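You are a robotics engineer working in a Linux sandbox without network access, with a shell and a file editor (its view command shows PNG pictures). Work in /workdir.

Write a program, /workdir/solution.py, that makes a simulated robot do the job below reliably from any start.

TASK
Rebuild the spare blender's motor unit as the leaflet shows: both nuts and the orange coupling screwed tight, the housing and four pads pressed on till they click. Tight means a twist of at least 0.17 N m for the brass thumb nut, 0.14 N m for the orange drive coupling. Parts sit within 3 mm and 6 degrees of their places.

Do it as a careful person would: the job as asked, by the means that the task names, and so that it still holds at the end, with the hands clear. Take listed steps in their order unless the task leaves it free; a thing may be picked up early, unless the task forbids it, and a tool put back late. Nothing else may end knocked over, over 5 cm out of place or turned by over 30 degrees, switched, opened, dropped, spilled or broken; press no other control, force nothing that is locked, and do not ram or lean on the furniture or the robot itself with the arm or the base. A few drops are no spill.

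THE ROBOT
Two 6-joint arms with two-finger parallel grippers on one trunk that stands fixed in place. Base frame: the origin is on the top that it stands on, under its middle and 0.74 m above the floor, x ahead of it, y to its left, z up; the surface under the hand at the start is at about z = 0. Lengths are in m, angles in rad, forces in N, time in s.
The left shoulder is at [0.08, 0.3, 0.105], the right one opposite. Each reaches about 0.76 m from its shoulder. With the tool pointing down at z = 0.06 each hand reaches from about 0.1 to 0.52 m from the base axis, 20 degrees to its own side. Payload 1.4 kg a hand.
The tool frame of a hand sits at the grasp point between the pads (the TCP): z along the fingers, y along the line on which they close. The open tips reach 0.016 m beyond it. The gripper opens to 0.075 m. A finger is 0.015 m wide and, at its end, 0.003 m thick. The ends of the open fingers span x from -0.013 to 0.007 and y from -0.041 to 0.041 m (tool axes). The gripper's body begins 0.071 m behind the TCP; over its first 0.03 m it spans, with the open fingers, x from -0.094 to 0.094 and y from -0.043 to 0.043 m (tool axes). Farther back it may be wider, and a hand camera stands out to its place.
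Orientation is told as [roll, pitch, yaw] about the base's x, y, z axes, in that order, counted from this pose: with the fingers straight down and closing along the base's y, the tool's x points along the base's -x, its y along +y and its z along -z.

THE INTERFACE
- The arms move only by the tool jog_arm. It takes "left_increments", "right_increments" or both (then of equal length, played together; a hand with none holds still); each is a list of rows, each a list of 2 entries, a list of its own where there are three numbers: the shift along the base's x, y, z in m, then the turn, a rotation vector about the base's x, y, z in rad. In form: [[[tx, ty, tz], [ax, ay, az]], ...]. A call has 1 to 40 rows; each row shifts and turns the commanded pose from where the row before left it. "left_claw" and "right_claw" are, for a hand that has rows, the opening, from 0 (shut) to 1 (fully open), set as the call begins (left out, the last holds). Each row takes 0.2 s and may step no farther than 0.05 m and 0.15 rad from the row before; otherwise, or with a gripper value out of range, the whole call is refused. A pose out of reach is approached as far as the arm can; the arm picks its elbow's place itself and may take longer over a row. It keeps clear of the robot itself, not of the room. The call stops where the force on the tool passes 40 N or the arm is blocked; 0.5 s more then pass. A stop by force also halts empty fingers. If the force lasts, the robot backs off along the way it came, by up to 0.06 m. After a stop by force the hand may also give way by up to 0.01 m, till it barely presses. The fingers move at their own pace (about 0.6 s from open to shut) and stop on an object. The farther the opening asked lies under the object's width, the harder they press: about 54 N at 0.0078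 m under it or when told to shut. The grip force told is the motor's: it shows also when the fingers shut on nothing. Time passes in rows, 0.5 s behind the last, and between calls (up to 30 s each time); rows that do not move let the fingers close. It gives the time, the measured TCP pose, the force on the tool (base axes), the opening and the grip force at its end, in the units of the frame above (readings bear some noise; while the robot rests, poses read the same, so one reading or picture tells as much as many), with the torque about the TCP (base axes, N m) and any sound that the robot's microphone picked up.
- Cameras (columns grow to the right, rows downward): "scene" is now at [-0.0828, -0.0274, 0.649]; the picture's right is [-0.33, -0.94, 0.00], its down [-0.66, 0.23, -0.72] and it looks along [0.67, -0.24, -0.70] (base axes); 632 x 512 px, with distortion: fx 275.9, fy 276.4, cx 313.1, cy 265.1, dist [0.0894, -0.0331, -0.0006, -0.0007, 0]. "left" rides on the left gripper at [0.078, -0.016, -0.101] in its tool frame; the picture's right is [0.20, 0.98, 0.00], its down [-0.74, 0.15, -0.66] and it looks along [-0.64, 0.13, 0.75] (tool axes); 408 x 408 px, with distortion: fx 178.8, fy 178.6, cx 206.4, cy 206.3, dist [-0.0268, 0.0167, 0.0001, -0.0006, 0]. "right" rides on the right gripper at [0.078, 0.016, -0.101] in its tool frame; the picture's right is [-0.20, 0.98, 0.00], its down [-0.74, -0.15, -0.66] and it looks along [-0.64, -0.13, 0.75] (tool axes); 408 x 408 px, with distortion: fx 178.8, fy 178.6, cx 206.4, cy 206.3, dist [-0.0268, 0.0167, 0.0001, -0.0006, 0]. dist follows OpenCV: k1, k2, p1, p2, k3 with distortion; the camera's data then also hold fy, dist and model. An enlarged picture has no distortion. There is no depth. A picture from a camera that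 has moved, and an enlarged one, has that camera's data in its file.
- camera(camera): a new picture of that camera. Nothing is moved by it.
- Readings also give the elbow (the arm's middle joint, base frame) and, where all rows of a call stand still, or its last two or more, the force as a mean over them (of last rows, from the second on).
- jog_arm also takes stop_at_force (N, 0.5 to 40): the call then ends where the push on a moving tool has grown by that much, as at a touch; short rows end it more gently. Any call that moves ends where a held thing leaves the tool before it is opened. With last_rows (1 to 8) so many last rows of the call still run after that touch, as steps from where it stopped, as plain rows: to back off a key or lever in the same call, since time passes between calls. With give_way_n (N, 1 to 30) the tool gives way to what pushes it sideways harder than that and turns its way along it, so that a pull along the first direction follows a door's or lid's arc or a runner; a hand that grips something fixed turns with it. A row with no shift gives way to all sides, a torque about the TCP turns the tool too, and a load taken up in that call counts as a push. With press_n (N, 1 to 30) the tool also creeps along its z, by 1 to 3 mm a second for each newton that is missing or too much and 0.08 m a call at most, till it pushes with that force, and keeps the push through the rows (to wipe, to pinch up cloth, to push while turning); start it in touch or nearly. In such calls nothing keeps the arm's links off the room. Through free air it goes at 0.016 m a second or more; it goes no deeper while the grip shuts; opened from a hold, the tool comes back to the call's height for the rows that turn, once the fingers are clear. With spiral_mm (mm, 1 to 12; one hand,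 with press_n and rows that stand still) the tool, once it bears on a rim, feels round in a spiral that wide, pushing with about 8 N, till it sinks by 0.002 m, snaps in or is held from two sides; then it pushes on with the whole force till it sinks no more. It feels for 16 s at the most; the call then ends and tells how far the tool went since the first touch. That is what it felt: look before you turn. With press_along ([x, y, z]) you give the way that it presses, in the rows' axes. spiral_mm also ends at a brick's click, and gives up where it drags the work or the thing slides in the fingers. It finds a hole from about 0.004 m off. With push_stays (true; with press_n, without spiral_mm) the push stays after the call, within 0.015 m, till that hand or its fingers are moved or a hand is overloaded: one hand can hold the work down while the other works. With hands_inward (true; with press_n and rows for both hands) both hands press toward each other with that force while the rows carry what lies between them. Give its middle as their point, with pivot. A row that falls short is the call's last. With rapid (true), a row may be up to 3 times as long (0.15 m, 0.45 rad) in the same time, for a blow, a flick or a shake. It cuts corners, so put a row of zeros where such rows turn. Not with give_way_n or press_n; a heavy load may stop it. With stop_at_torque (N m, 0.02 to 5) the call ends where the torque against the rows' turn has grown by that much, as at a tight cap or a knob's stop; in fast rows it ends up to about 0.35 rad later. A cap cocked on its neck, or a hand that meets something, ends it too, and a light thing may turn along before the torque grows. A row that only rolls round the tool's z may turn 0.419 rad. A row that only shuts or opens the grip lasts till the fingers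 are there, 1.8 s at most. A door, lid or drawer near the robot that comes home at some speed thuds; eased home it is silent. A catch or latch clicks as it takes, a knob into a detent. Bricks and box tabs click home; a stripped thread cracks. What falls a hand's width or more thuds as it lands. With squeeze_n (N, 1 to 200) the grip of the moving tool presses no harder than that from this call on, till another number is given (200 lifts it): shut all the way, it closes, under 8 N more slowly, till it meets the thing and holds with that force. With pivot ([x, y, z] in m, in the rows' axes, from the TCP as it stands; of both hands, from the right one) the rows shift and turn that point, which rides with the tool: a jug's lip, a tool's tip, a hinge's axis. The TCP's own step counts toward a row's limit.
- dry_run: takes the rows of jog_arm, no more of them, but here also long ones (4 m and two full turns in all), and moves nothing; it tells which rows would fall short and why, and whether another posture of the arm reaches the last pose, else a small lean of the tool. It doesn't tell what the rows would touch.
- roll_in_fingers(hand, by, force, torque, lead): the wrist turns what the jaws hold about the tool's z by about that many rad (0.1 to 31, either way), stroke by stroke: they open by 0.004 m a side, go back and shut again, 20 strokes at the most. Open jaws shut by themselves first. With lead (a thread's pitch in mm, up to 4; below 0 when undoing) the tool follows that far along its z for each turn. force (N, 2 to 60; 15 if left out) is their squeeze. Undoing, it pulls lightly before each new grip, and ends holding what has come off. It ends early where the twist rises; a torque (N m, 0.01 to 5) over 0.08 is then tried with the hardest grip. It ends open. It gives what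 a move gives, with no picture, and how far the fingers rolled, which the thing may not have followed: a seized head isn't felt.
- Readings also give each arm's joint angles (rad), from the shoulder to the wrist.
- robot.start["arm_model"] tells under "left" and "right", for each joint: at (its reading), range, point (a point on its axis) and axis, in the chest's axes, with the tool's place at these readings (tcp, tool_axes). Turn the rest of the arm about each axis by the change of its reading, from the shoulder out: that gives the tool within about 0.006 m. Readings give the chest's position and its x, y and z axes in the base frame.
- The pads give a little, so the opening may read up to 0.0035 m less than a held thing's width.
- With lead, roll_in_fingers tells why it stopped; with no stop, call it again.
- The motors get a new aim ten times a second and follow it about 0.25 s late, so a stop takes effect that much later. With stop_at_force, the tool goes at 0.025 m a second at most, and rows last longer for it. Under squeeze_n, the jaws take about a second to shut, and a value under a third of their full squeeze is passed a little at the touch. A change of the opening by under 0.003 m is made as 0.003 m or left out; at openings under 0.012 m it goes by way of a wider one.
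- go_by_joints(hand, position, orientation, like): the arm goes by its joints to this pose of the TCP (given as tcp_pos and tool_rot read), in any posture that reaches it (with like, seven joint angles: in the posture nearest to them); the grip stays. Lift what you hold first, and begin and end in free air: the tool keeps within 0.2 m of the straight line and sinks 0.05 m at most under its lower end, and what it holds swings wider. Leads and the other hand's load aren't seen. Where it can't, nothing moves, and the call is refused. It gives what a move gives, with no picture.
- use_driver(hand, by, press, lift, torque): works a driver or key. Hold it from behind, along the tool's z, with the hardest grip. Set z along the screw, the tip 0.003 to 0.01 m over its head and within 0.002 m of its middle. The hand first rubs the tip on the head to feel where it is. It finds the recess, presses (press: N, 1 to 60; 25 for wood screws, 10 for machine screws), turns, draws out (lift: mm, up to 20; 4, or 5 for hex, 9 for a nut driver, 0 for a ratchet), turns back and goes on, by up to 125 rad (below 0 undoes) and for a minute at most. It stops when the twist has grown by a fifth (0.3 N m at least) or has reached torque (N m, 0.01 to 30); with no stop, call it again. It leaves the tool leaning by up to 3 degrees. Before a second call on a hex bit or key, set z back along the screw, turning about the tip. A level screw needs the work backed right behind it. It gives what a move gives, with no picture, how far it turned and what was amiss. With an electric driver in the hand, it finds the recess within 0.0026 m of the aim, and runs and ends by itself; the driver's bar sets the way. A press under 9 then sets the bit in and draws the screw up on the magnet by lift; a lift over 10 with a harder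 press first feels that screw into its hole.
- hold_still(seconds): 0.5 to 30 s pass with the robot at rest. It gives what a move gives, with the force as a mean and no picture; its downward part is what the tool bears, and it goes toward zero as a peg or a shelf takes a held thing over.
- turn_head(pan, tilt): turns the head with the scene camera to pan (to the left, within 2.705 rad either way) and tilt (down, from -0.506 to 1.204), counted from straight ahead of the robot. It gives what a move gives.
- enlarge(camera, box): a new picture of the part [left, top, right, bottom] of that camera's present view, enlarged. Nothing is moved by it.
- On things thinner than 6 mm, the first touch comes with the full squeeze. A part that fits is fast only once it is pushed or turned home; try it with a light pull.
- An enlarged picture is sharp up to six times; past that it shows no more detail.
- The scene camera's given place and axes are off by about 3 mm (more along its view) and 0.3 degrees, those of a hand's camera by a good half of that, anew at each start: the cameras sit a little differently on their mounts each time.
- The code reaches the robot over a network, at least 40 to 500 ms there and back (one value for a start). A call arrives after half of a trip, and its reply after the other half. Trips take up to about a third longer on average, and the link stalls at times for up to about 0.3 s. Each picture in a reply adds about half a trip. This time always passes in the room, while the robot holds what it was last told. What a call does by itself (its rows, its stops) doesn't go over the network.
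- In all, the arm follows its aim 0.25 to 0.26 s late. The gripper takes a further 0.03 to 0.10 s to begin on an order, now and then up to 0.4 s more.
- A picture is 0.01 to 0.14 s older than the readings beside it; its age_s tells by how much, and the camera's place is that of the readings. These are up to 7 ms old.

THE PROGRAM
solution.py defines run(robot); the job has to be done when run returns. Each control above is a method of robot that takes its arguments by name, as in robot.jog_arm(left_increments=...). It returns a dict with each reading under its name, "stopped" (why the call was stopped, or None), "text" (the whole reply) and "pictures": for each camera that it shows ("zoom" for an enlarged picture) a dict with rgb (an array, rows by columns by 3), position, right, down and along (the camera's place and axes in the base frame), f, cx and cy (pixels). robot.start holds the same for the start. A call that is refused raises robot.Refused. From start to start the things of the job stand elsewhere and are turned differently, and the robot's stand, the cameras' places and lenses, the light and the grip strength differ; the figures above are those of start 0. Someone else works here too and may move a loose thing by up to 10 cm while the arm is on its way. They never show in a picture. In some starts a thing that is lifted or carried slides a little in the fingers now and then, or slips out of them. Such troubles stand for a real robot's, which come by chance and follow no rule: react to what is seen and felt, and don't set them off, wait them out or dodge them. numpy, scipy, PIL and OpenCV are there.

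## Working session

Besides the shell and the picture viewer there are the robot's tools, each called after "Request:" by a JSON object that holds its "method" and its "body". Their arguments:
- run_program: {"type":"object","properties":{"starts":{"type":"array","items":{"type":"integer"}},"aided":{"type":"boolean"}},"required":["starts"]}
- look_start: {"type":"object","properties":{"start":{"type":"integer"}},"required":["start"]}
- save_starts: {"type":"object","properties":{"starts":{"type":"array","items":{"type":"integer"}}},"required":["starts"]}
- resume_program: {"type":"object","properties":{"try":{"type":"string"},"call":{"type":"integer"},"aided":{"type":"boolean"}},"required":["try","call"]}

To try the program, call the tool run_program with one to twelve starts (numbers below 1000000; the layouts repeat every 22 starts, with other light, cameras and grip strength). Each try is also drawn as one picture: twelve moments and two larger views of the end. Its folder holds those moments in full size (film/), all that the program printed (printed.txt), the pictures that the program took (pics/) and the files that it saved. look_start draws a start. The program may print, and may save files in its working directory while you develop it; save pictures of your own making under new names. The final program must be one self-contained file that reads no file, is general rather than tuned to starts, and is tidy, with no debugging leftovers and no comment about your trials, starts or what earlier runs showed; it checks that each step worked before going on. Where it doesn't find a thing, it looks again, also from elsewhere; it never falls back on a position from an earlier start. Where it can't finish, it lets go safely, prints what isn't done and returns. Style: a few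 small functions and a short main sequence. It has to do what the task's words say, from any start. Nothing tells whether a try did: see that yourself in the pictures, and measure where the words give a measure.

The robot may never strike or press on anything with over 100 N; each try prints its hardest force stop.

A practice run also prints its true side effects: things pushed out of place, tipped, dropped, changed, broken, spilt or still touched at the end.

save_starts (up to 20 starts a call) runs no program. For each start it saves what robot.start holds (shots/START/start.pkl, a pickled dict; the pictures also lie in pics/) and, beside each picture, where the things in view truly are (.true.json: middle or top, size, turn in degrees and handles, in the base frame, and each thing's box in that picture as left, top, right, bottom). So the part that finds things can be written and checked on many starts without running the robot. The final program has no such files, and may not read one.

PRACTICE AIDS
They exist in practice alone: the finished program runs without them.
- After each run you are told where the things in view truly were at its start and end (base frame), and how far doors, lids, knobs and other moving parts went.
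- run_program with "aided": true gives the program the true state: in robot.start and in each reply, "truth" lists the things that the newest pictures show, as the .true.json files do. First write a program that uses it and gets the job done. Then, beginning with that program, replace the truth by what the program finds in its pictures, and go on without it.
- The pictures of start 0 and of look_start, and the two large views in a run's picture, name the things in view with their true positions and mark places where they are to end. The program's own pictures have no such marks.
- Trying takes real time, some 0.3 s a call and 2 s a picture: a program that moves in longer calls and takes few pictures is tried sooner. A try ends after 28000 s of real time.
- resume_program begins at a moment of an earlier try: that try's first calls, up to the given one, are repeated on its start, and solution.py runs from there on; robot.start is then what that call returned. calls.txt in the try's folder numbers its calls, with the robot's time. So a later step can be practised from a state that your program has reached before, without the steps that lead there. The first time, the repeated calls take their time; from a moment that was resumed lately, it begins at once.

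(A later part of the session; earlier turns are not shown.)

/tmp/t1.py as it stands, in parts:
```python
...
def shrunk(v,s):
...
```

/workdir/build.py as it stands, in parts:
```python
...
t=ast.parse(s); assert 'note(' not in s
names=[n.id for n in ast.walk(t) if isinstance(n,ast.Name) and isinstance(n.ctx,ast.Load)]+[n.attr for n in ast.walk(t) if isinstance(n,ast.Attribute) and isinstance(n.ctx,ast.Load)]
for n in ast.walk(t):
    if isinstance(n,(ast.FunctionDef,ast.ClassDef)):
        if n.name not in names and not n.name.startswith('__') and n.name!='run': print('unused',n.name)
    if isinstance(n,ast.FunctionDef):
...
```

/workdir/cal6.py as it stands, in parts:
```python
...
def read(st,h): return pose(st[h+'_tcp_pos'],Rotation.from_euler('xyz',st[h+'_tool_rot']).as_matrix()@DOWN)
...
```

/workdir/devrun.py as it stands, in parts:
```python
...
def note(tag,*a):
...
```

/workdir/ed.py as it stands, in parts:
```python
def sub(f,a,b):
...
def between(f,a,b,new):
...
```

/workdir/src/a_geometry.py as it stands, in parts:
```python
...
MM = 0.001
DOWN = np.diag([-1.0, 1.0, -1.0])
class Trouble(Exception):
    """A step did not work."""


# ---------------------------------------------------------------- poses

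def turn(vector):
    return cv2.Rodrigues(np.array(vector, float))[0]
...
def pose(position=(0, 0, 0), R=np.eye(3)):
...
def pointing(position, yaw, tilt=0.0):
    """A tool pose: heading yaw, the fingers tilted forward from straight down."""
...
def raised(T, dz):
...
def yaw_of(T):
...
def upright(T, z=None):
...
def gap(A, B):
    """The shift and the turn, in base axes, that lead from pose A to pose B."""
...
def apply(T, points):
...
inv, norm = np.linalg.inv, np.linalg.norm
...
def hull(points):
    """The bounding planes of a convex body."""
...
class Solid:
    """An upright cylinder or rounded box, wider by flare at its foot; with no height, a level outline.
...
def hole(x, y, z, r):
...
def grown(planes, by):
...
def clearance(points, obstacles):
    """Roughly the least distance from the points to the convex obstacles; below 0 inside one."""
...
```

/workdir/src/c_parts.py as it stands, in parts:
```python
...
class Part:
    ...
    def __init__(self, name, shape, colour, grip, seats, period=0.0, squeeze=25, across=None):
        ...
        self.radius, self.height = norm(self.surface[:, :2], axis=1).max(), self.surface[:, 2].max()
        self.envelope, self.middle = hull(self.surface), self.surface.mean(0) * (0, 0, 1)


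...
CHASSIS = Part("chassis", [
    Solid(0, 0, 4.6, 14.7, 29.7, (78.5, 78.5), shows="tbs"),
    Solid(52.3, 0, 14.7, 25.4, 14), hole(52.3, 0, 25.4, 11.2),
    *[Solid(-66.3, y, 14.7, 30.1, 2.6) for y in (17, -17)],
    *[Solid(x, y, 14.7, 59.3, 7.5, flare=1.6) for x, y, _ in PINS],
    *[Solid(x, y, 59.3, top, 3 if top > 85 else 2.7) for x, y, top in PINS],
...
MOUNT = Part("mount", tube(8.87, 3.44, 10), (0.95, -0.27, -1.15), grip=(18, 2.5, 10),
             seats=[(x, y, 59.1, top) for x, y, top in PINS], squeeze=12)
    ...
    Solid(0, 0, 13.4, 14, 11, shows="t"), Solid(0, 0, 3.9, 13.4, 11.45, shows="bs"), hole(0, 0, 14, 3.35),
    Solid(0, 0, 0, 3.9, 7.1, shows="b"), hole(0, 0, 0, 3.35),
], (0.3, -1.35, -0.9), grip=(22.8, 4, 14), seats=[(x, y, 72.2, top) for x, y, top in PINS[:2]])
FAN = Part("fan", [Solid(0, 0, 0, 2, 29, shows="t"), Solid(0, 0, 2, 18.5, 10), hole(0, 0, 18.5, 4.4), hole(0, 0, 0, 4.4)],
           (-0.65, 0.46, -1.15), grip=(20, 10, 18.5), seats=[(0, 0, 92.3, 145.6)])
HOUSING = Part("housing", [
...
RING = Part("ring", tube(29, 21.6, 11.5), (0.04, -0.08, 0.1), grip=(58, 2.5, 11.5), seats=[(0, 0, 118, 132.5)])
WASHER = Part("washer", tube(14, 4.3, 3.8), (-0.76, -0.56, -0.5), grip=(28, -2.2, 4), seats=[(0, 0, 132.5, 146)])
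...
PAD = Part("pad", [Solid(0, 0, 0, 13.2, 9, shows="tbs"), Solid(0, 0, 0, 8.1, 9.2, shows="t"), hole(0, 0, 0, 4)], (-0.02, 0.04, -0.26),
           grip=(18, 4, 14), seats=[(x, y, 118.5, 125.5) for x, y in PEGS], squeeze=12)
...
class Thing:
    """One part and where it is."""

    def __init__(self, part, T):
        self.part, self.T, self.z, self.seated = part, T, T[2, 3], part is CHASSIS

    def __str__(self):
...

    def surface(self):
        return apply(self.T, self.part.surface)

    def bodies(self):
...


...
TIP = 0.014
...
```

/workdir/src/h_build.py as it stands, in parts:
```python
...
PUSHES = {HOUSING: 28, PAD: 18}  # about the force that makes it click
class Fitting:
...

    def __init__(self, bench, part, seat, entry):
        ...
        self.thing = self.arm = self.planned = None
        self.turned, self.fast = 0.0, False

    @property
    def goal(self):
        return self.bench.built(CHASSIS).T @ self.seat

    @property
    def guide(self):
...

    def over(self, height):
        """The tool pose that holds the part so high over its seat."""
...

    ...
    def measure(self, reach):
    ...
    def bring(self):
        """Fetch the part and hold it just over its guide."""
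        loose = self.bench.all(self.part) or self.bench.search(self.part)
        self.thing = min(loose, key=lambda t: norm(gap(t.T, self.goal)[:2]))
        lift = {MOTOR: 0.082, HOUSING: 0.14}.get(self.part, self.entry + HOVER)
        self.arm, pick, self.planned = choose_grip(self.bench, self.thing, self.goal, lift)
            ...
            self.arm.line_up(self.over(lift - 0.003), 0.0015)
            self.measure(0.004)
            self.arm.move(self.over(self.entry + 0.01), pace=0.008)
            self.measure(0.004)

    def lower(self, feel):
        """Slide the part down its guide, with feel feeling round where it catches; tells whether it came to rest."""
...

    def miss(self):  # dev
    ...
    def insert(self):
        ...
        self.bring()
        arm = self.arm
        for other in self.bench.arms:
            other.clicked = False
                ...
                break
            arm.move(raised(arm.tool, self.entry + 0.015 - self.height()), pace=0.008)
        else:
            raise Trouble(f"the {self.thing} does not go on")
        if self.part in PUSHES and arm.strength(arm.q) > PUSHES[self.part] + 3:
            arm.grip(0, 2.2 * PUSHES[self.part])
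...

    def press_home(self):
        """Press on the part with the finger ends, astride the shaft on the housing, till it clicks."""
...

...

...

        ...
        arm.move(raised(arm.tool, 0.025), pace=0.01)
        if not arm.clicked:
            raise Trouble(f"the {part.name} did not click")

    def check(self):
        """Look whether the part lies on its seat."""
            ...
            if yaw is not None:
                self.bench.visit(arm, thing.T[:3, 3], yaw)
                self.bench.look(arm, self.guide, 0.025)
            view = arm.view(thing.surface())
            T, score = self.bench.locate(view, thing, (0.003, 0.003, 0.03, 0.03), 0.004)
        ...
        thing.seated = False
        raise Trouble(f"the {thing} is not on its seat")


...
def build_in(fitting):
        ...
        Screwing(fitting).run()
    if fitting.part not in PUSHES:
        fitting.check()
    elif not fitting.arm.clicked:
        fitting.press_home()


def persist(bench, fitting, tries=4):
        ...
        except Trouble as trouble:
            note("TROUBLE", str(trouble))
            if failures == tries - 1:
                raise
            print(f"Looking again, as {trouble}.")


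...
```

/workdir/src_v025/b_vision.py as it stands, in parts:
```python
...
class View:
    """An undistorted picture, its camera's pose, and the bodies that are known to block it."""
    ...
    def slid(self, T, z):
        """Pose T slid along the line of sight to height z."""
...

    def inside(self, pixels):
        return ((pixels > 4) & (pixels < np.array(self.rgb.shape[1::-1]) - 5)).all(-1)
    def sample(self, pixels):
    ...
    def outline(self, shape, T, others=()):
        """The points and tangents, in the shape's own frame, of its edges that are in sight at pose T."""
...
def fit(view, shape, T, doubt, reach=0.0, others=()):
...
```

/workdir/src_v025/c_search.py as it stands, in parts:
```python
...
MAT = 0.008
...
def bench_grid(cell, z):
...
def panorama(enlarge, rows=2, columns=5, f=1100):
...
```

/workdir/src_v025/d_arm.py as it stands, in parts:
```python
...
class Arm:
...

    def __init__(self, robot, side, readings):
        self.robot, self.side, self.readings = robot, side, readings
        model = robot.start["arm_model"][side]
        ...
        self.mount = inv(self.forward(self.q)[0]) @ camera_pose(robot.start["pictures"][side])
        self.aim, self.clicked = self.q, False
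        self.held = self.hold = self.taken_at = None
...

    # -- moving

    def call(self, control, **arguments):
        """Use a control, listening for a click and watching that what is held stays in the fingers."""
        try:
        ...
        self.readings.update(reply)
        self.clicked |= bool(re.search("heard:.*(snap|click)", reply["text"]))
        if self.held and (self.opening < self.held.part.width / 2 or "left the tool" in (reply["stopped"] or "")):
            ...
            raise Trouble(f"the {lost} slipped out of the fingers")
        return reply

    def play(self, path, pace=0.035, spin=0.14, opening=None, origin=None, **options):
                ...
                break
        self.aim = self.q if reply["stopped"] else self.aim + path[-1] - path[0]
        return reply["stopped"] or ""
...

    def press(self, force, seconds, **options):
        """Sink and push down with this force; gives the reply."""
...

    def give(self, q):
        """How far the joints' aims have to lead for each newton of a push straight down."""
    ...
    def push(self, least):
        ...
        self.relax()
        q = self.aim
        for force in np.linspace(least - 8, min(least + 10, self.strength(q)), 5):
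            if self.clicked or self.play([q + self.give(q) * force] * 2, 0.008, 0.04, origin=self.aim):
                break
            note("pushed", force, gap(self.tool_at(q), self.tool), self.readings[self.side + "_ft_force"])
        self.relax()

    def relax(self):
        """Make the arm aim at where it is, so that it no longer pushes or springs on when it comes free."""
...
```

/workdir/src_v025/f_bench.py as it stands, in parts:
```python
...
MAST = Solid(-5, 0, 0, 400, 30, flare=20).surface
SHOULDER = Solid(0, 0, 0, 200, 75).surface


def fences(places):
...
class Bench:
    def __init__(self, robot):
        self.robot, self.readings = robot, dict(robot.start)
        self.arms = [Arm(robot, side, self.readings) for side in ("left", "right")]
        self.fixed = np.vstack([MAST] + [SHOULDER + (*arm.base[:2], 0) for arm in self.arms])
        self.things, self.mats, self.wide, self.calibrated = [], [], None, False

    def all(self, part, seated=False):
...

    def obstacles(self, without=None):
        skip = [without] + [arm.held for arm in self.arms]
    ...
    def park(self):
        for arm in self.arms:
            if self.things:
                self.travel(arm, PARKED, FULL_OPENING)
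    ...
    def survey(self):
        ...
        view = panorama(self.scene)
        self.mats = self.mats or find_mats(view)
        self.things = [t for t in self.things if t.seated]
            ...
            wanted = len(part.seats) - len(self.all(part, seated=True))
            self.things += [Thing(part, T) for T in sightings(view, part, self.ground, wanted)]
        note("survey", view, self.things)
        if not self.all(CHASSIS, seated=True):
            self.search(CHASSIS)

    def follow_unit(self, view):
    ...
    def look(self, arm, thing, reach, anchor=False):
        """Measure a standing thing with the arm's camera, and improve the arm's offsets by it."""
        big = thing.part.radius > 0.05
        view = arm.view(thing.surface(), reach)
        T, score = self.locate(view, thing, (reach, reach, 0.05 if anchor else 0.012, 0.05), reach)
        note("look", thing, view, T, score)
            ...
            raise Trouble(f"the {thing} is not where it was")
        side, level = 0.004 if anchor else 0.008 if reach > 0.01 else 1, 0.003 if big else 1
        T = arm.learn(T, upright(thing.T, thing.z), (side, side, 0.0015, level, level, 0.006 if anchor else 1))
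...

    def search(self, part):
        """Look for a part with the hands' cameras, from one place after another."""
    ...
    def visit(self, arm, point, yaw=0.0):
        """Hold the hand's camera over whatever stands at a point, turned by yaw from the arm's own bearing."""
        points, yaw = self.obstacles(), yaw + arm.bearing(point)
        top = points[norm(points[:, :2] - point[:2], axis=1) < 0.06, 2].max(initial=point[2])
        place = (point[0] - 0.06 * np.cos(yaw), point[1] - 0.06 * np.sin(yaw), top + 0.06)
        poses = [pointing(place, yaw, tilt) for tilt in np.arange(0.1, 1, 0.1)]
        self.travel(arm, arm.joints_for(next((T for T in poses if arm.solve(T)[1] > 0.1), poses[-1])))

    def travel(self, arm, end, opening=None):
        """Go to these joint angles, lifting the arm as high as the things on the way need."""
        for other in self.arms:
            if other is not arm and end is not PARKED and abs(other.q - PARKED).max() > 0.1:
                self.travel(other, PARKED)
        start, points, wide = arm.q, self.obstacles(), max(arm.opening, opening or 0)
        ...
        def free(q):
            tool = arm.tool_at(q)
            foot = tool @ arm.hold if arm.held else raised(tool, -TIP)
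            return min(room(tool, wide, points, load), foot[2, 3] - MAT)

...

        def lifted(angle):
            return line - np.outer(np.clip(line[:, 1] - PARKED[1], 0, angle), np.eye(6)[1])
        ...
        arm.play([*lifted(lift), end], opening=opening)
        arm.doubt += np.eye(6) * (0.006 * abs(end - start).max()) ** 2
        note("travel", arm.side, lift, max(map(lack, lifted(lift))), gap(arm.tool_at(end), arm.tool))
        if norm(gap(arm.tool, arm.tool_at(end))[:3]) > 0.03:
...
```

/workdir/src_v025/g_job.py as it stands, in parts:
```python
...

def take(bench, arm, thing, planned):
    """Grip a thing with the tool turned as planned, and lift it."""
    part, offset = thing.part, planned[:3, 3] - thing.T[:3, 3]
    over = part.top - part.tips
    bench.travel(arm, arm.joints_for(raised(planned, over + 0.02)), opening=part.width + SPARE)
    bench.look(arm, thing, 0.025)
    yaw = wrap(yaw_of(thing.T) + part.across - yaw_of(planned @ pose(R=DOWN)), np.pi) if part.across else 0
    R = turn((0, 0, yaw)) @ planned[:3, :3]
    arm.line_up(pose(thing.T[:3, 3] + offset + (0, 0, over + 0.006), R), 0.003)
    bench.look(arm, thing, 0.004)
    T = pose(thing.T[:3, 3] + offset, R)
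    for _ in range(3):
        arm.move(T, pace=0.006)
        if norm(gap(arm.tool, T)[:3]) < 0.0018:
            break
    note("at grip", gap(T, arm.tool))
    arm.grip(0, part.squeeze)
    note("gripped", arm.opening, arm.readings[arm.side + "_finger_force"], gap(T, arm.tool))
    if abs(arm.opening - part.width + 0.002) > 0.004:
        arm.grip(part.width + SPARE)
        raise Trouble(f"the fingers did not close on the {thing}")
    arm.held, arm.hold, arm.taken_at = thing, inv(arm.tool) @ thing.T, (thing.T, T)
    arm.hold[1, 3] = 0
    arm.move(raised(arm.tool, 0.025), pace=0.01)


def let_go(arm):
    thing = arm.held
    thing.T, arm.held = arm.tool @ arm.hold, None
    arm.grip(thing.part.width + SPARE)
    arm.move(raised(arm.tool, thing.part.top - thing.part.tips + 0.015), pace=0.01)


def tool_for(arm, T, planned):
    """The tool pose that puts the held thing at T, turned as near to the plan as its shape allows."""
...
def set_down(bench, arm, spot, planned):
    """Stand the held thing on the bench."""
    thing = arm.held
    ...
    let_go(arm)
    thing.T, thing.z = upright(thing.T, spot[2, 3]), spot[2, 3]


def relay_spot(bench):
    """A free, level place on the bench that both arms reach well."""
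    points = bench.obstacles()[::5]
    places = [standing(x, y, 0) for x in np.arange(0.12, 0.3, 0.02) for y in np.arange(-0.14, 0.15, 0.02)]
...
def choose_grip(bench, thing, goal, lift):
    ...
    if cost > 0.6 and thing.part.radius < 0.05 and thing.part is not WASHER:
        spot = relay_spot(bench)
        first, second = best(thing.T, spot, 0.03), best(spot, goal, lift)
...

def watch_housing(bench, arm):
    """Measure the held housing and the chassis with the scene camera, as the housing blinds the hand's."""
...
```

View /tmp/a.png

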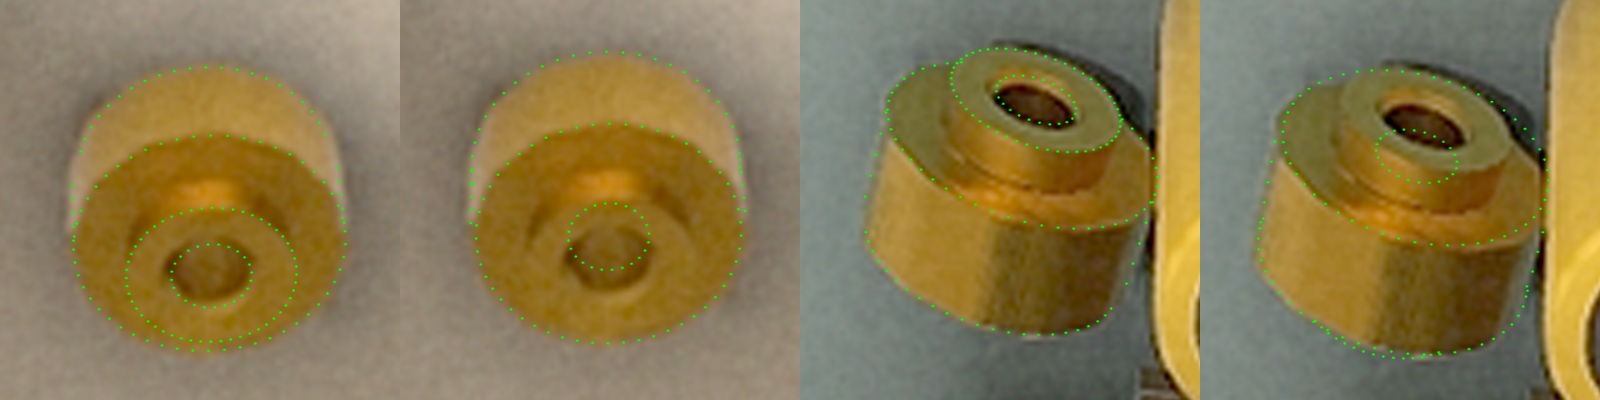

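```bash
cd /workdir; python - <<'E'
from ed import *
# ---- parts
sub('c_parts.py','''        self.envelope, self.middle = hull(self.surface), self.surface.mean(0) * (0, 0, 1)
''','''        self.envelope, self.middle = hull(self.surface), np.array([0, 0, self.height / 2])
        self.size = norm(self.surface - self.middle, axis=1).max()
''')
sub('c_parts.py','''    """One part and where it is."""

    def __init__(self, part, T):
        self.part, self.T, self.z, self.seated = part, T, T[2, 3], part is CHASSIS
''','''    """One part and where it is. z is the height of what it stands on; of one that has fallen, that is not known."""

    def __init__(self, part, T, fallen=False):
        self.part, self.T, self.z, self.width = part, T, None if fallen else T[2, 3], part.width
        self.seated, self.sure = part is CHASSIS, True
''')
sub('c_parts.py','''    def surface(self):''','''    @property
    def stands(self):
        return self.T[2, 2] > np.cos(0.15)

    def surface(self):''')
sub('c_parts.py','Solid(0, 0, 0, 3.9, 7.1, shows="b")','Solid(0, 0, 0, 3.9, 6.6, shows="b")')
sub('c_parts.py','Solid(0, 0, 0, 2, 29, shows="t"), Solid(0, 0, 2, 18.5, 10), hole(0, 0, 18.5, 4.4), hole(0, 0, 0, 4.4)],\n           (','\n    Solid(0, 0, 0, 2, 29, shows="t"), Solid(0, 0, 2, 18.5, 10), hole(0, 0, 18.5, 4.4), hole(0, 0, 0, 4.4),\n    hole(0, 0, 0, 27.5),\n], (') if 0 else None
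# ---- vision
sub('b_vision.py','''    def inside(self, pixels):''','''    def shrunk(self, scale):
        rgb = cv2.resize(self.rgb, None, fx=scale, fy=scale, interpolation=cv2.INTER_AREA)
        cx, cy = (self.centre + 0.5) * scale - 0.5
        return View({"rgb": rgb, "f": self.f * scale, "cx": cx, "cy": cy}, self.T, self.blockers)

    def inside(self, pixels):''')
s=open('src/c_search.py').read()
s+='''

# ---------------------------------------------------------------- finding what has fallen

def patches(view, part, before, known, count=3):
    """The points where the view shows the part's colour, unlike the view before and apart from the known ones."""
    cell, z = 0.002, MAT + min(part.radius, part.height) / 2
    grid, n = bench_grid(cell, z), int(min(part.radius, 0.03) / cell)
    pixels = view.pixels(grid)
    tones = view.sample(pixels)
    score = likeness(tint(tones, table_tone(view)), part.colour) * view.inside(pixels)
    if before:
        score *= np.clip(norm(tones - before.sample(before.pixels(grid)), axis=2) - 0.4, 0, 1)
    score = cv2.blur(score, (n, n))
    for k in range(len(known) + count):
        point = grid[np.unravel_index(score.argmax(), score.shape)]
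        if k < len(known):
            point = view.slid(known[k] @ pose(part.middle), z)[:3, 3]
        elif score.max() > 0.15:
            yield point
        score[norm(grid - point, axis=2) < 1.3 * part.size] = 0


def attitudes(part):
    """The turns in which a part may lie, roughly; one with like ends is never upside down."""
    for lean in np.radians((0, 65, 90, 115, 180)[:3 if part in (MOUNT, RING, WASHER) else 5]):
        level = abs(np.sin(lean)) < 0.1
        for yaw in np.arange(0, part.period + 0.01 if level else 2 * np.pi, np.pi / 8):
            for spin in np.arange(0, 0.01 if level else max(part.period, 0.01), np.pi / 2):
                yield turn((0, 0, yaw)) @ turn((0, lean, 0)) @ turn((0, 0, spin))


def laid(part, R, point):
    """The pose of a part, turned by R, that lies on level ground with its middle over this point."""
    return pose((*point[:2] - (R @ part.middle)[:2], point[2] - (part.surface @ R[2]).min()), R)


def judge(view, part, T, reach):
    """The pose near T that suits the view, and its worth: the edges that are found, less those that are not."""
    T, score = fit(view, part.shape, T, (reach, 0.006, 0.2, 0.2), reach)
    return T, (score - 0.5) * len(view.outline(part.shape, T)[0])


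def ways_to_lie(view, part, point, reach):
    """The likeliest poses of a part that lies anyhow near this point of the ground, each with its worth."""
    small = view.shrunk(min(1, 45 * norm(point - view.T[:3, 3]) / part.size / view.f))
    rough = sorted((judge(small, part, laid(part, R, point), reach) for R in attitudes(part)), key=lambda f: -f[1])
    found = []
    for T, worth in sorted((judge(view, part, T, 0.003) for T, _ in rough[:12]), key=lambda f: -f[1]):
        if all(T[:3, 2] @ other[:3, 2] < 0.95 or part.period and norm(gap(T, other)[3:]) > 0.3 for other, _ in found):
            found.append((T, worth))
    return found[:4]
'''
open('src/c_search.py','w').write(s)
# ---- arm
sub('d_arm.py','''    def __init__(self, robot, side, readings):
        self.robot, self.side, self.readings = robot, side, readings''','''    def __init__(self, robot, side, readings, sounds):
        self.robot, self.side, self.readings, self.sounds = robot, side, readings, sounds''')
sub('d_arm.py','self.aim, self.clicked = self.q, False','self.aim = self.q')
between('d_arm.py','        """Use a control, listening','        try:','''        """Use a control, listening to what happens and watching that what is held stays in the fingers."""
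''')
between('d_arm.py','        self.clicked |=','        return reply','''        self.sounds += re.findall("snap|pop", " ".join(re.findall("heard:.*", reply["text"])))
        if self.held and (self.opening < self.held.width / 2 or "left the tool" in (reply["stopped"] or "")):
            lost, self.held = self.held, None
            self.grip(lost.width + SPARE)
            raise Fall(f"the {lost} slipped out of the fingers")
''')
between('d_arm.py','    def press(self','    def give(','')
sub('d_arm.py','''        q = self.aim
        for force in np.linspace(least - 8, min(least + 10, self.strength(q)), 5):
            if self.clicked or self.play([q + self.give(q) * force] * 2, 0.008, 0.04, origin=self.aim):
                break
''','''        q, snaps = self.aim, self.sounds.count("snap")
        for force in np.linspace(least - 8, min(least + 10, self.strength(q)), 5):
            stopped = self.play([q + self.give(q) * force] * 2, 0.008, 0.04, origin=self.aim)
''')
sub('d_arm.py','''self.readings[self.side + "_ft_force"])
        self.relax()''','''self.readings[self.side + "_ft_force"])
            if stopped or self.sounds.count("snap") > snaps:
                break
        self.relax()''')
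sub('a_geometry.py','''    """A step did not work."""
''','''    """A step did not work."""


class Fall(Trouble):
    """A part has got away, and may lie anywhere and anyhow."""
''')
# ---- plan
s=open('src/e_plan.py').read()
s+='''

def span(part, hold):
    """How wide a part is between the fingers when it is held like this."""
    x, y, z = apply(hold, part.surface).T
    return 2 * abs(y[(z < TIP) & (x < 0.008) & (x > 0.7 * (z - TIP) - 0.008)]).max(initial=0)


def crosswise_grips(thing):
    """The tool poses that grip a fallen thing across its axis, the fingers level with each other, and its width."""
    part, step = thing.part, np.pi / (2 if thing.part.across else 12)
    point = apply(thing.T, np.array([0, 0, 0.003 if part is FAN else (part.tips + part.top) / 2]))
    lines = [thing.T[:3, :2] @ (np.cos(a), np.sin(a)) for a in np.arange(0, 6.2, step)]
    for x, y, z in lines:
        for tilt in np.arange(-0.9, 0.95, 0.1) if abs(z) <= min(abs(line[2]) for line in lines) + 0.05 else ():
            tool = pointing(point, np.arctan2(-x, y), tilt) @ pose((0.001, 0, 0.004 - TIP))
            width = span(part, inv(tool) @ thing.T)
            if 0 < width < 0.06:
                yield tool, width


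def plan_turn(arm, thing, spot, points):
    """The best way to stand a fallen thing up at the spot, or else to lay it down there: cost, pick, place, width."""
    part, best = thing.part, (np.inf, None, None, None)
    picks = [(awkwardness(arm, tool, 0.04, width + SPARE, points), tool, width)
             for tool, width in crosswise_grips(thing)]
    places = [pointing((0, 0, 0), arm.bearing(spot) + yaw, tilt)
              for yaw in (-1.6, -1.2, 1.2, 1.6) for tilt in np.arange(-1.1, 1.15, 0.1)]
    for (cost, pick, width), place in itertools.product(sorted(picks, key=lambda p: p[0]), places):
        hold = inv(pick) @ thing.T
        R = (place @ hold)[:3, :3]
        lean = np.arccos(np.clip(R[2, 2], -1, 1))
        cost += lean if lean < (1.3 if part is FAN else 0.3) else 3 + 3 * abs(lean - 1.5)
        if cost < best[0]:
            place = laid(part, R, spot) @ inv(hold)
            short = max(0, 0.006 - room(place, width, points))
            cost += 30 * short + awkwardness(arm, raised(place, short), 0.03, width + SPARE, points)
            best = min(best, (cost, pick, raised(place, short), width), key=lambda o: o[0])
    return best
'''
open('src/e_plan.py','w').write(s)
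# ---- bench
sub('f_bench.py','''        self.robot, self.readings = robot, dict(robot.start)
        self.arms = [Arm(robot, side, self.readings) for side in ("left", "right")]''','''        self.robot, self.readings, self.sounds = robot, dict(robot.start), []
        self.arms = [Arm(robot, side, self.readings, self.sounds) for side in ("left", "right")]''')
sub('f_bench.py','''        self.things, self.mats, self.wide, self.calibrated = [], [], None, False
''','''        self.things, self.mats, self.wide, self.first_view = [], [], None, None
        self.calibrated = self.upset = False

    @property
    def clicks(self):
        """How many push fits are home: each snaps as it goes in, and pops if it comes out again."""
        return self.sounds.count("snap") - self.sounds.count("pop")
''')
sub('f_bench.py','''    def obstacles(self, without=None):''','''    def landing(self, view, point):
        """Where the line of sight to a point of a fallen part passes just over the unit's tops or the bench."""
        for thing in [t for t in reversed(self.things) if t.seated and t.part.radius > 0.05]:
            face = thing.part.shape[0]
            z = thing.T[2, 3] + face.size[3] * MM
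            place = view.slid(pose(point), z + 0.008)[:3, 3] - (0, 0, 0.008)
            if clearance(place[None], bodies([face], thing.T)) < 0.002:
                return place
        return np.r_[point[:2], self.ground(pose(point))]

    def obstacles(self, without=None):''')
between('f_bench.py','        self.mats = self.mats or','        if self.things:','''        self.mats, self.first_view = self.mats or find_mats(view), self.first_view or view
        earlier = [t for t in self.things if t.sure and t.stands]
        self.things = [t for t in self.things if t.seated]
''')
sub('f_bench.py','''            self.things += [Thing(part, T) for T in sightings(view, part, self.ground, wanted)]
''','''            for T in sightings(view, part, self.ground, wanted):
                self.things.append(Thing(part, T))
                if self.upset and not any(t.part is part and norm(gap(t.T, T)[:2]) < 0.006 for t in earlier):
                    self.things[-1].sure = False
''')
sub('f_bench.py','''            self.search(CHASSIS)
''','''            self.things.append(Thing(CHASSIS, upright(self.search(CHASSIS).T, 0)))
''')
sub('f_bench.py','''        """Measure a standing thing with the arm's camera, and improve the arm's offsets by it."""
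        big = thing.part.radius > 0.05
''','''        """Measure a thing with the arm's camera; if its height is known, improve the arm's offsets by it."""
        big, fallen = thing.part.radius > 0.05, thing.z is None
''')
sub('f_bench.py','0.05 if anchor else 0.012, 0.05), reach)','0.05 if anchor or fallen else 0.012, 0.05), reach)')
sub('f_bench.py','''        side, level = 0.004''','''        if fallen:
            return self.put(thing, T)
        side, level = 0.004''')
between('f_bench.py','    def search(self','    # -- moving','''    def inspect(self, part, point):
        """The part as it lies near this point of the ground, judged from three sides; None if it is not there."""
        arm = min(self.arms, key=lambda arm: abs(norm(point[:2] - arm.base[:2]) - 0.33))
        seen, turns, reach = [], [], 0.02 + part.size / 2
        for yaw in (0, 0.9, -0.9):
            with contextlib.suppress(Trouble):
                self.visit(arm, point + (0, 0, part.size), yaw)
                view = arm.view(point[None] + (0, 0, part.size / 2), part.size + reach)
                view.blockers += [grown(b, 0.001) for t in self.things for b in t.bodies()]
                found = ways_to_lie(view, part, point, reach)
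                note("lying", Thing(part, found[0][0]), view, found[0][0], found[0][1] / 100, point, reach)
                if found[0][1] > WORTH:
                    middle = apply(found[0][0], part.middle)
                    seen, turns = seen + [(view, middle)], turns + [T[:3, :3] for T, _ in found]
                    point, reach = np.r_[middle[:2], point[2]], 0.012 + part.size / 4
        if len(seen) < 2:
            return None
        verdicts = [[judge(view, part, pose(middle - R @ part.middle, R), 0.006) for view, middle in seen]
                    for R in turns]
        best = max(verdicts, key=lambda fits: sum(worth for _, worth in fits))
        note("verdicts", str(sorted({(round(sum(w for _, w in v)), round(np.degrees(np.arccos(v[0][0][2, 2])))) for v in verdicts})[::-1]))
        return Thing(part, max(best, key=lambda f: f[1])[0], fallen=True)

    def views(self):
        """Views of the bench, each with an earlier one if there is any: the scene camera's, then the hands'."""
        self.park()
        yield panorama(self.scene), self.first_view
        for arm, reach, yaw in itertools.product(self.arms, (0.3, 0.46), (0.2, -0.4, -1)):
            with contextlib.suppress(Trouble):
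                self.visit(arm, arm.base + turn((0, 0, yaw * np.sign(arm.base[1]))) @ (reach, 0, 0.03))
                yield panorama(arm.view), None

    def search(self, part):
        """Look for a part that is not where it should be, from one place after another."""
        tried, known = [], [t.T for t in self.things if t.part is part]
        for view, before in self.views():
            view.blockers += [grown(b, 0.005) for t in self.things for b in t.bodies()]
            points = [self.landing(view, point) for point in patches(view, part, before, known, 3 if before else 1)]
            for point in points + [T[:3, 3] for T in sightings(view, part, self.ground, 1)]:
                note("candidate", part.name, point)
                if all(norm(point - other) > 0.02 for other in tried):
                    tried.append(point)
                    if thing := self.inspect(part, point):
                        return thing
        raise Trouble(f"no {part.name} is to be found")

''')
between('f_bench.py','        points, yaw = self.obstacles(), yaw','    def travel(','''        points, yaw = self.obstacles(), yaw + arm.bearing(point)
        near = points[len(self.fixed):]
        top = near[norm(near[:, :2] - point[:2], axis=1) < 0.06, 2].max(initial=point[2])
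        for height, tilt in itertools.product((0.06, 0.09, 0.12), np.arange(0.1, 1, 0.1)):
            T = pointing((point[0] - 0.06 * np.cos(yaw), point[1] - 0.06 * np.sin(yaw), top + height), yaw, tilt)
            q, slack = arm.solve(T)
            if slack > 0.1 and room(T, arm.opening, points) > 0.012:
                return self.travel(arm, q)
        raise Trouble(f"the {arm.side} arm cannot look at {np.round(point, 3)}")

''')
sub('f_bench.py','''            foot = tool @ arm.hold if arm.held else raised(tool, -TIP)
            return min(room(tool, wide, points, load), foot[2, 3] - MAT)''','''            low = apply(tool @ arm.hold, arm.held.part.surface)[:, 2].min() if arm.held else tool[2, 3] - TIP
            return min(room(tool, wide, points, load), low - MAT)''')
between('f_bench.py','        def lifted(angle):','        arm.doubt +=','''        def lifted(angles):
            return line - np.outer(np.clip(line[:, 1] - PARKED[1], 0, angles), np.eye(6)[1])

        angles = np.array([0.35] if end is PARKED else [0, 0.07, 0.15, 0.25, 0.35, 0.5])
        costs = np.array([[lack(q) + 0.01 * angle for q in lifted(angle)] for angle in angles])
        lift = angles[costs.max(1).argmin()]
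        if arm.held:  # what is carried stays low, and rises only over what is in its way
            apart = abs(np.subtract.outer(range(len(line)), range(len(line))))
            lift = np.maximum(0.05, (angles[costs.argmin(0)] - 0.05 * np.maximum(apart - 1, 0)).max(1))
        arm.play([*lifted(lift), end], opening=opening)
''')
sub('f_bench.py','note("travel", arm.side, lift, max','note("travel", arm.side, np.max(lift), max')
sub('f_bench.py','''SHOULDER = Solid(0, 0, 0, 200, 75).surface
''','''SHOULDER = Solid(0, 0, 0, 200, 75).surface
WORTH = 15  # the least that a true sighting of a fallen part is worth
''')
# ---- handling
between('g_job.py','def take(','def tool_for(','''def take(bench, arm, thing, planned):
    """Grip a thing with the tool placed on it as planned, and lift it."""
    part, on_it = thing.part, inv(thing.T) @ planned
    away, over = (np.array([0, 0, 1]), part.top - part.tips) if thing.stands else (-planned[:3, 2], 0.025)
    bench.travel(arm, arm.joints_for(pose(away * (over + 0.02)) @ planned), opening=thing.width + SPARE)
    bench.look(arm, thing, 0.025)
    arm.line_up(pose(away * (over + 0.006)) @ thing.T @ on_it, 0.003)
    bench.look(arm, thing, 0.004)
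    T = thing.T @ on_it
    for _ in range(3):
        arm.move(T, pace=0.006)
        if norm(gap(arm.tool, T)[:3]) < 0.0018:
            break
    note("at grip", gap(T, arm.tool))
    arm.grip(0, part.squeeze)
    note("gripped", arm.opening, arm.readings[arm.side + "_finger_force"], gap(T, arm.tool))
    if abs(arm.opening - thing.width + 0.002) > 0.004:
        arm.grip(thing.width + SPARE)
        raise Fall(f"the fingers did not close on the {thing}")
    arm.held, arm.hold, arm.taken_at = thing, inv(arm.tool) @ thing.T, (thing.T, T)
    arm.hold[1, 3] = 0
    arm.move(raised(arm.tool, 0.025), pace=0.01)


def let_go(arm):
    thing = arm.held
    thing.T, arm.held = arm.tool @ arm.hold, None
    arm.grip(thing.width + SPARE)
    arm.move(raised(arm.tool, thing.part.top - thing.part.tips + 0.015), pace=0.01)


''')
sub('g_job.py','''    """Stand the held thing on the bench."""''','''    """Put the held thing down at this pose."""''')
sub('g_job.py','''    thing.T, thing.z = upright(thing.T, spot[2, 3]), spot[2, 3]
''','''    if thing.z is not None:
        thing.T, thing.z = upright(thing.T, spot[2, 3]), spot[2, 3]
''')
sub('g_job.py','''def relay_spot(bench):
    """A free, level place on the bench that both arms reach well."""
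    points = bench.obstacles()[::5]''','''def relay_spot(bench, thing):
    """A free, level place for the thing that both arms reach well."""
    points = bench.obstacles(thing)[::5]''')
sub('g_job.py','spot = relay_spot(bench)','spot = relay_spot(bench, thing)')
sub('g_job.py','''def watch_housing(''','''def recover(bench, part):
    """Find a part that is missing, and stand it up if it has fallen over."""
    thing = bench.search(part)
    for _ in range(4):
        bench.things.append(thing)
        if thing.stands:
            return
        spot, points = relay_spot(bench, thing)[:3, 3], bench.obstacles(thing)
        cost, pick, place, thing.width, arm = min(((*plan_turn(arm, thing, spot, points), arm) for arm in bench.arms),
                                                  key=lambda plan: plan[0])
        note("turn", thing, arm.side, cost, thing.width, spot)
        if cost > 8:
            raise Trouble(f"no hand gets at the fallen {thing}")
        rest = place @ inv(pick) @ thing.T
        note("leans", str(np.round(np.degrees(np.arccos([thing.T[2, 2], -pick[2, 2], -place[2, 2], rest[2, 2]])))))
        take(bench, arm, thing, pick)
        set_down(bench, arm, rest, place)
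        bench.things.remove(thing)
        thing = bench.inspect(part, spot) or bench.search(part)
    raise Trouble(f"the {thing} does not stay upright")


def watch_housing(''')
# ---- fitting
sub('h_build.py','''        self.turned, self.fast = 0.0, False
''','''        self.turned, self.fast, self.clicks = 0.0, False, 0
''')
sub('h_build.py','''    def over(self, height):''','''    @property
    def clicked(self):
        return self.bench.clicks > self.clicks

    def over(self, height):''')
sub('h_build.py','''        loose = self.bench.all(self.part) or self.bench.search(self.part)
        self.thing = min(loose, key=lambda t: norm(gap(t.T, self.goal)[:2]))
''','''        self.bench.things = [t for t in self.bench.things if t.sure or t.part is not self.part]
        if not self.bench.all(self.part):
            recover(self.bench, self.part)
        self.thing = min(self.bench.all(self.part), key=lambda t: norm(gap(t.T, self.goal)[:2]))
''')
between('h_build.py','    def lower(self','        self.measure(0.004)\n        note("SEEN"','''    def lower(self, ahead):
        """Slide the part down its guide, aiming this far ahead of it; tells whether it came to rest."""
        arm, margin = self.arm, min(0.004, (self.entry - self.rest) / 2)
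        shift = pose(turn((0, 0, yaw_of(arm.tool @ pose(R=DOWN)))) @ (ahead, 0, 0))
        arm.line_up(self.over(self.entry + 0.007), 0.001)
        self.measure(0.003)
        arm.line_up(shift @ self.over(self.entry + 0.002), 0.0007)
        for level in (self.entry - 0.007, self.rest - 0.003):
            if self.height() > max(level, self.rest) + 0.001:
                arm.move(raised(arm.tool, level - self.height()), pace=0.005)
                note("lowered", self.thing, "to", level, "at", self.miss(), arm.readings[arm.side + "_ft_force"])
            if self.height() > max(level, self.rest) + margin:
                arm.relax()
                note("CAUGHT", self.thing, ahead)
                break
''')
between('h_build.py','        arm = self.arm\n        for other in self.bench.arms:','            arm.move(raised(arm.tool, self.entry + 0.015','''        arm, self.clicks = self.arm, self.bench.clicks
        for ahead in (0, -1, 1, -2, 2, -3):  # the camera is least sure along its view
            if self.lower(ahead * MM) or self.clicked:
                break
''')
sub('h_build.py','if self.part in PUSHES and arm.strength','if self.part in PUSHES and not self.clicked and arm.strength')
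sub('h_build.py','''        if not arm.clicked:
            raise Trouble(f"the {part.name} did not click")
''','')
sub('h_build.py','''                self.bench.visit(arm, thing.T[:3, 3], yaw)
                self.bench.look(arm, self.guide, 0.025)
''','''                self.bench.visit(arm, thing.T[:3, 3], yaw)
                self.bench.look(arm, self.guide, 0.025)
''')
sub('h_build.py','raise Trouble(f"the {thing} is not on its seat")','raise Fall(f"the {thing} is not on its seat")')
sub('h_build.py','''    if fitting.part not in PUSHES:
        fitting.check()
    elif not fitting.arm.clicked:
        fitting.press_home()
''','''    if fitting.part not in PUSHES or fitting.part is PAD and not fitting.clicked:
        fitting.check()
    if fitting.part in PUSHES and not fitting.clicked:
        fitting.press_home()
        if not fitting.clicked:
            raise Trouble(f"the {fitting.part.name} did not click")
''')
sub('h_build.py','''            note("TROUBLE", str(trouble))
''','''            note("TROUBLE", str(trouble))
            bench.upset |= isinstance(trouble, Fall)
''')
E
grep -n "def run" -A18 src/h_build.py | tail -22; python build.py /tmp/x.py
```

```text
221-            else:
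222-                self.tighten()
223-            fitting.turned += self.start - self.heading
224-            note("stroke", fitting.turned, gap(self.grip_at(self.heading), arm.tool)[:3], arm.readings[arm.side + "_moment"], arm.opening)
225-            astray, fitting.fast = self.astray, self.tight
226-            if astray or not quick:
227-                arm.grip(width + SLACK)
228-            if fitting.fast: note("yaw", fitting.thing)  # dev
--
282:def run(robot):
283-    bench = Bench(robot)
284-    todo = [Fitting(bench, part, *seat) for part in PARTS[1:] for seat in part.seats]
285-    try:
286-        while todo:
287-            persist(bench, todo[0])
288-            todo.pop(0)
289-    except Trouble as trouble:
290-        print(f"Stopped because {trouble}. Not done: {', '.join(f.part.name for f in todo)}.")
291-    with contextlib.suppress(Trouble):
292-        free_hands(bench)
293-    with contextlib.suppress(Trouble):
294-        bench.park()
unused arg edges eye
1542 lines; longest 134
```

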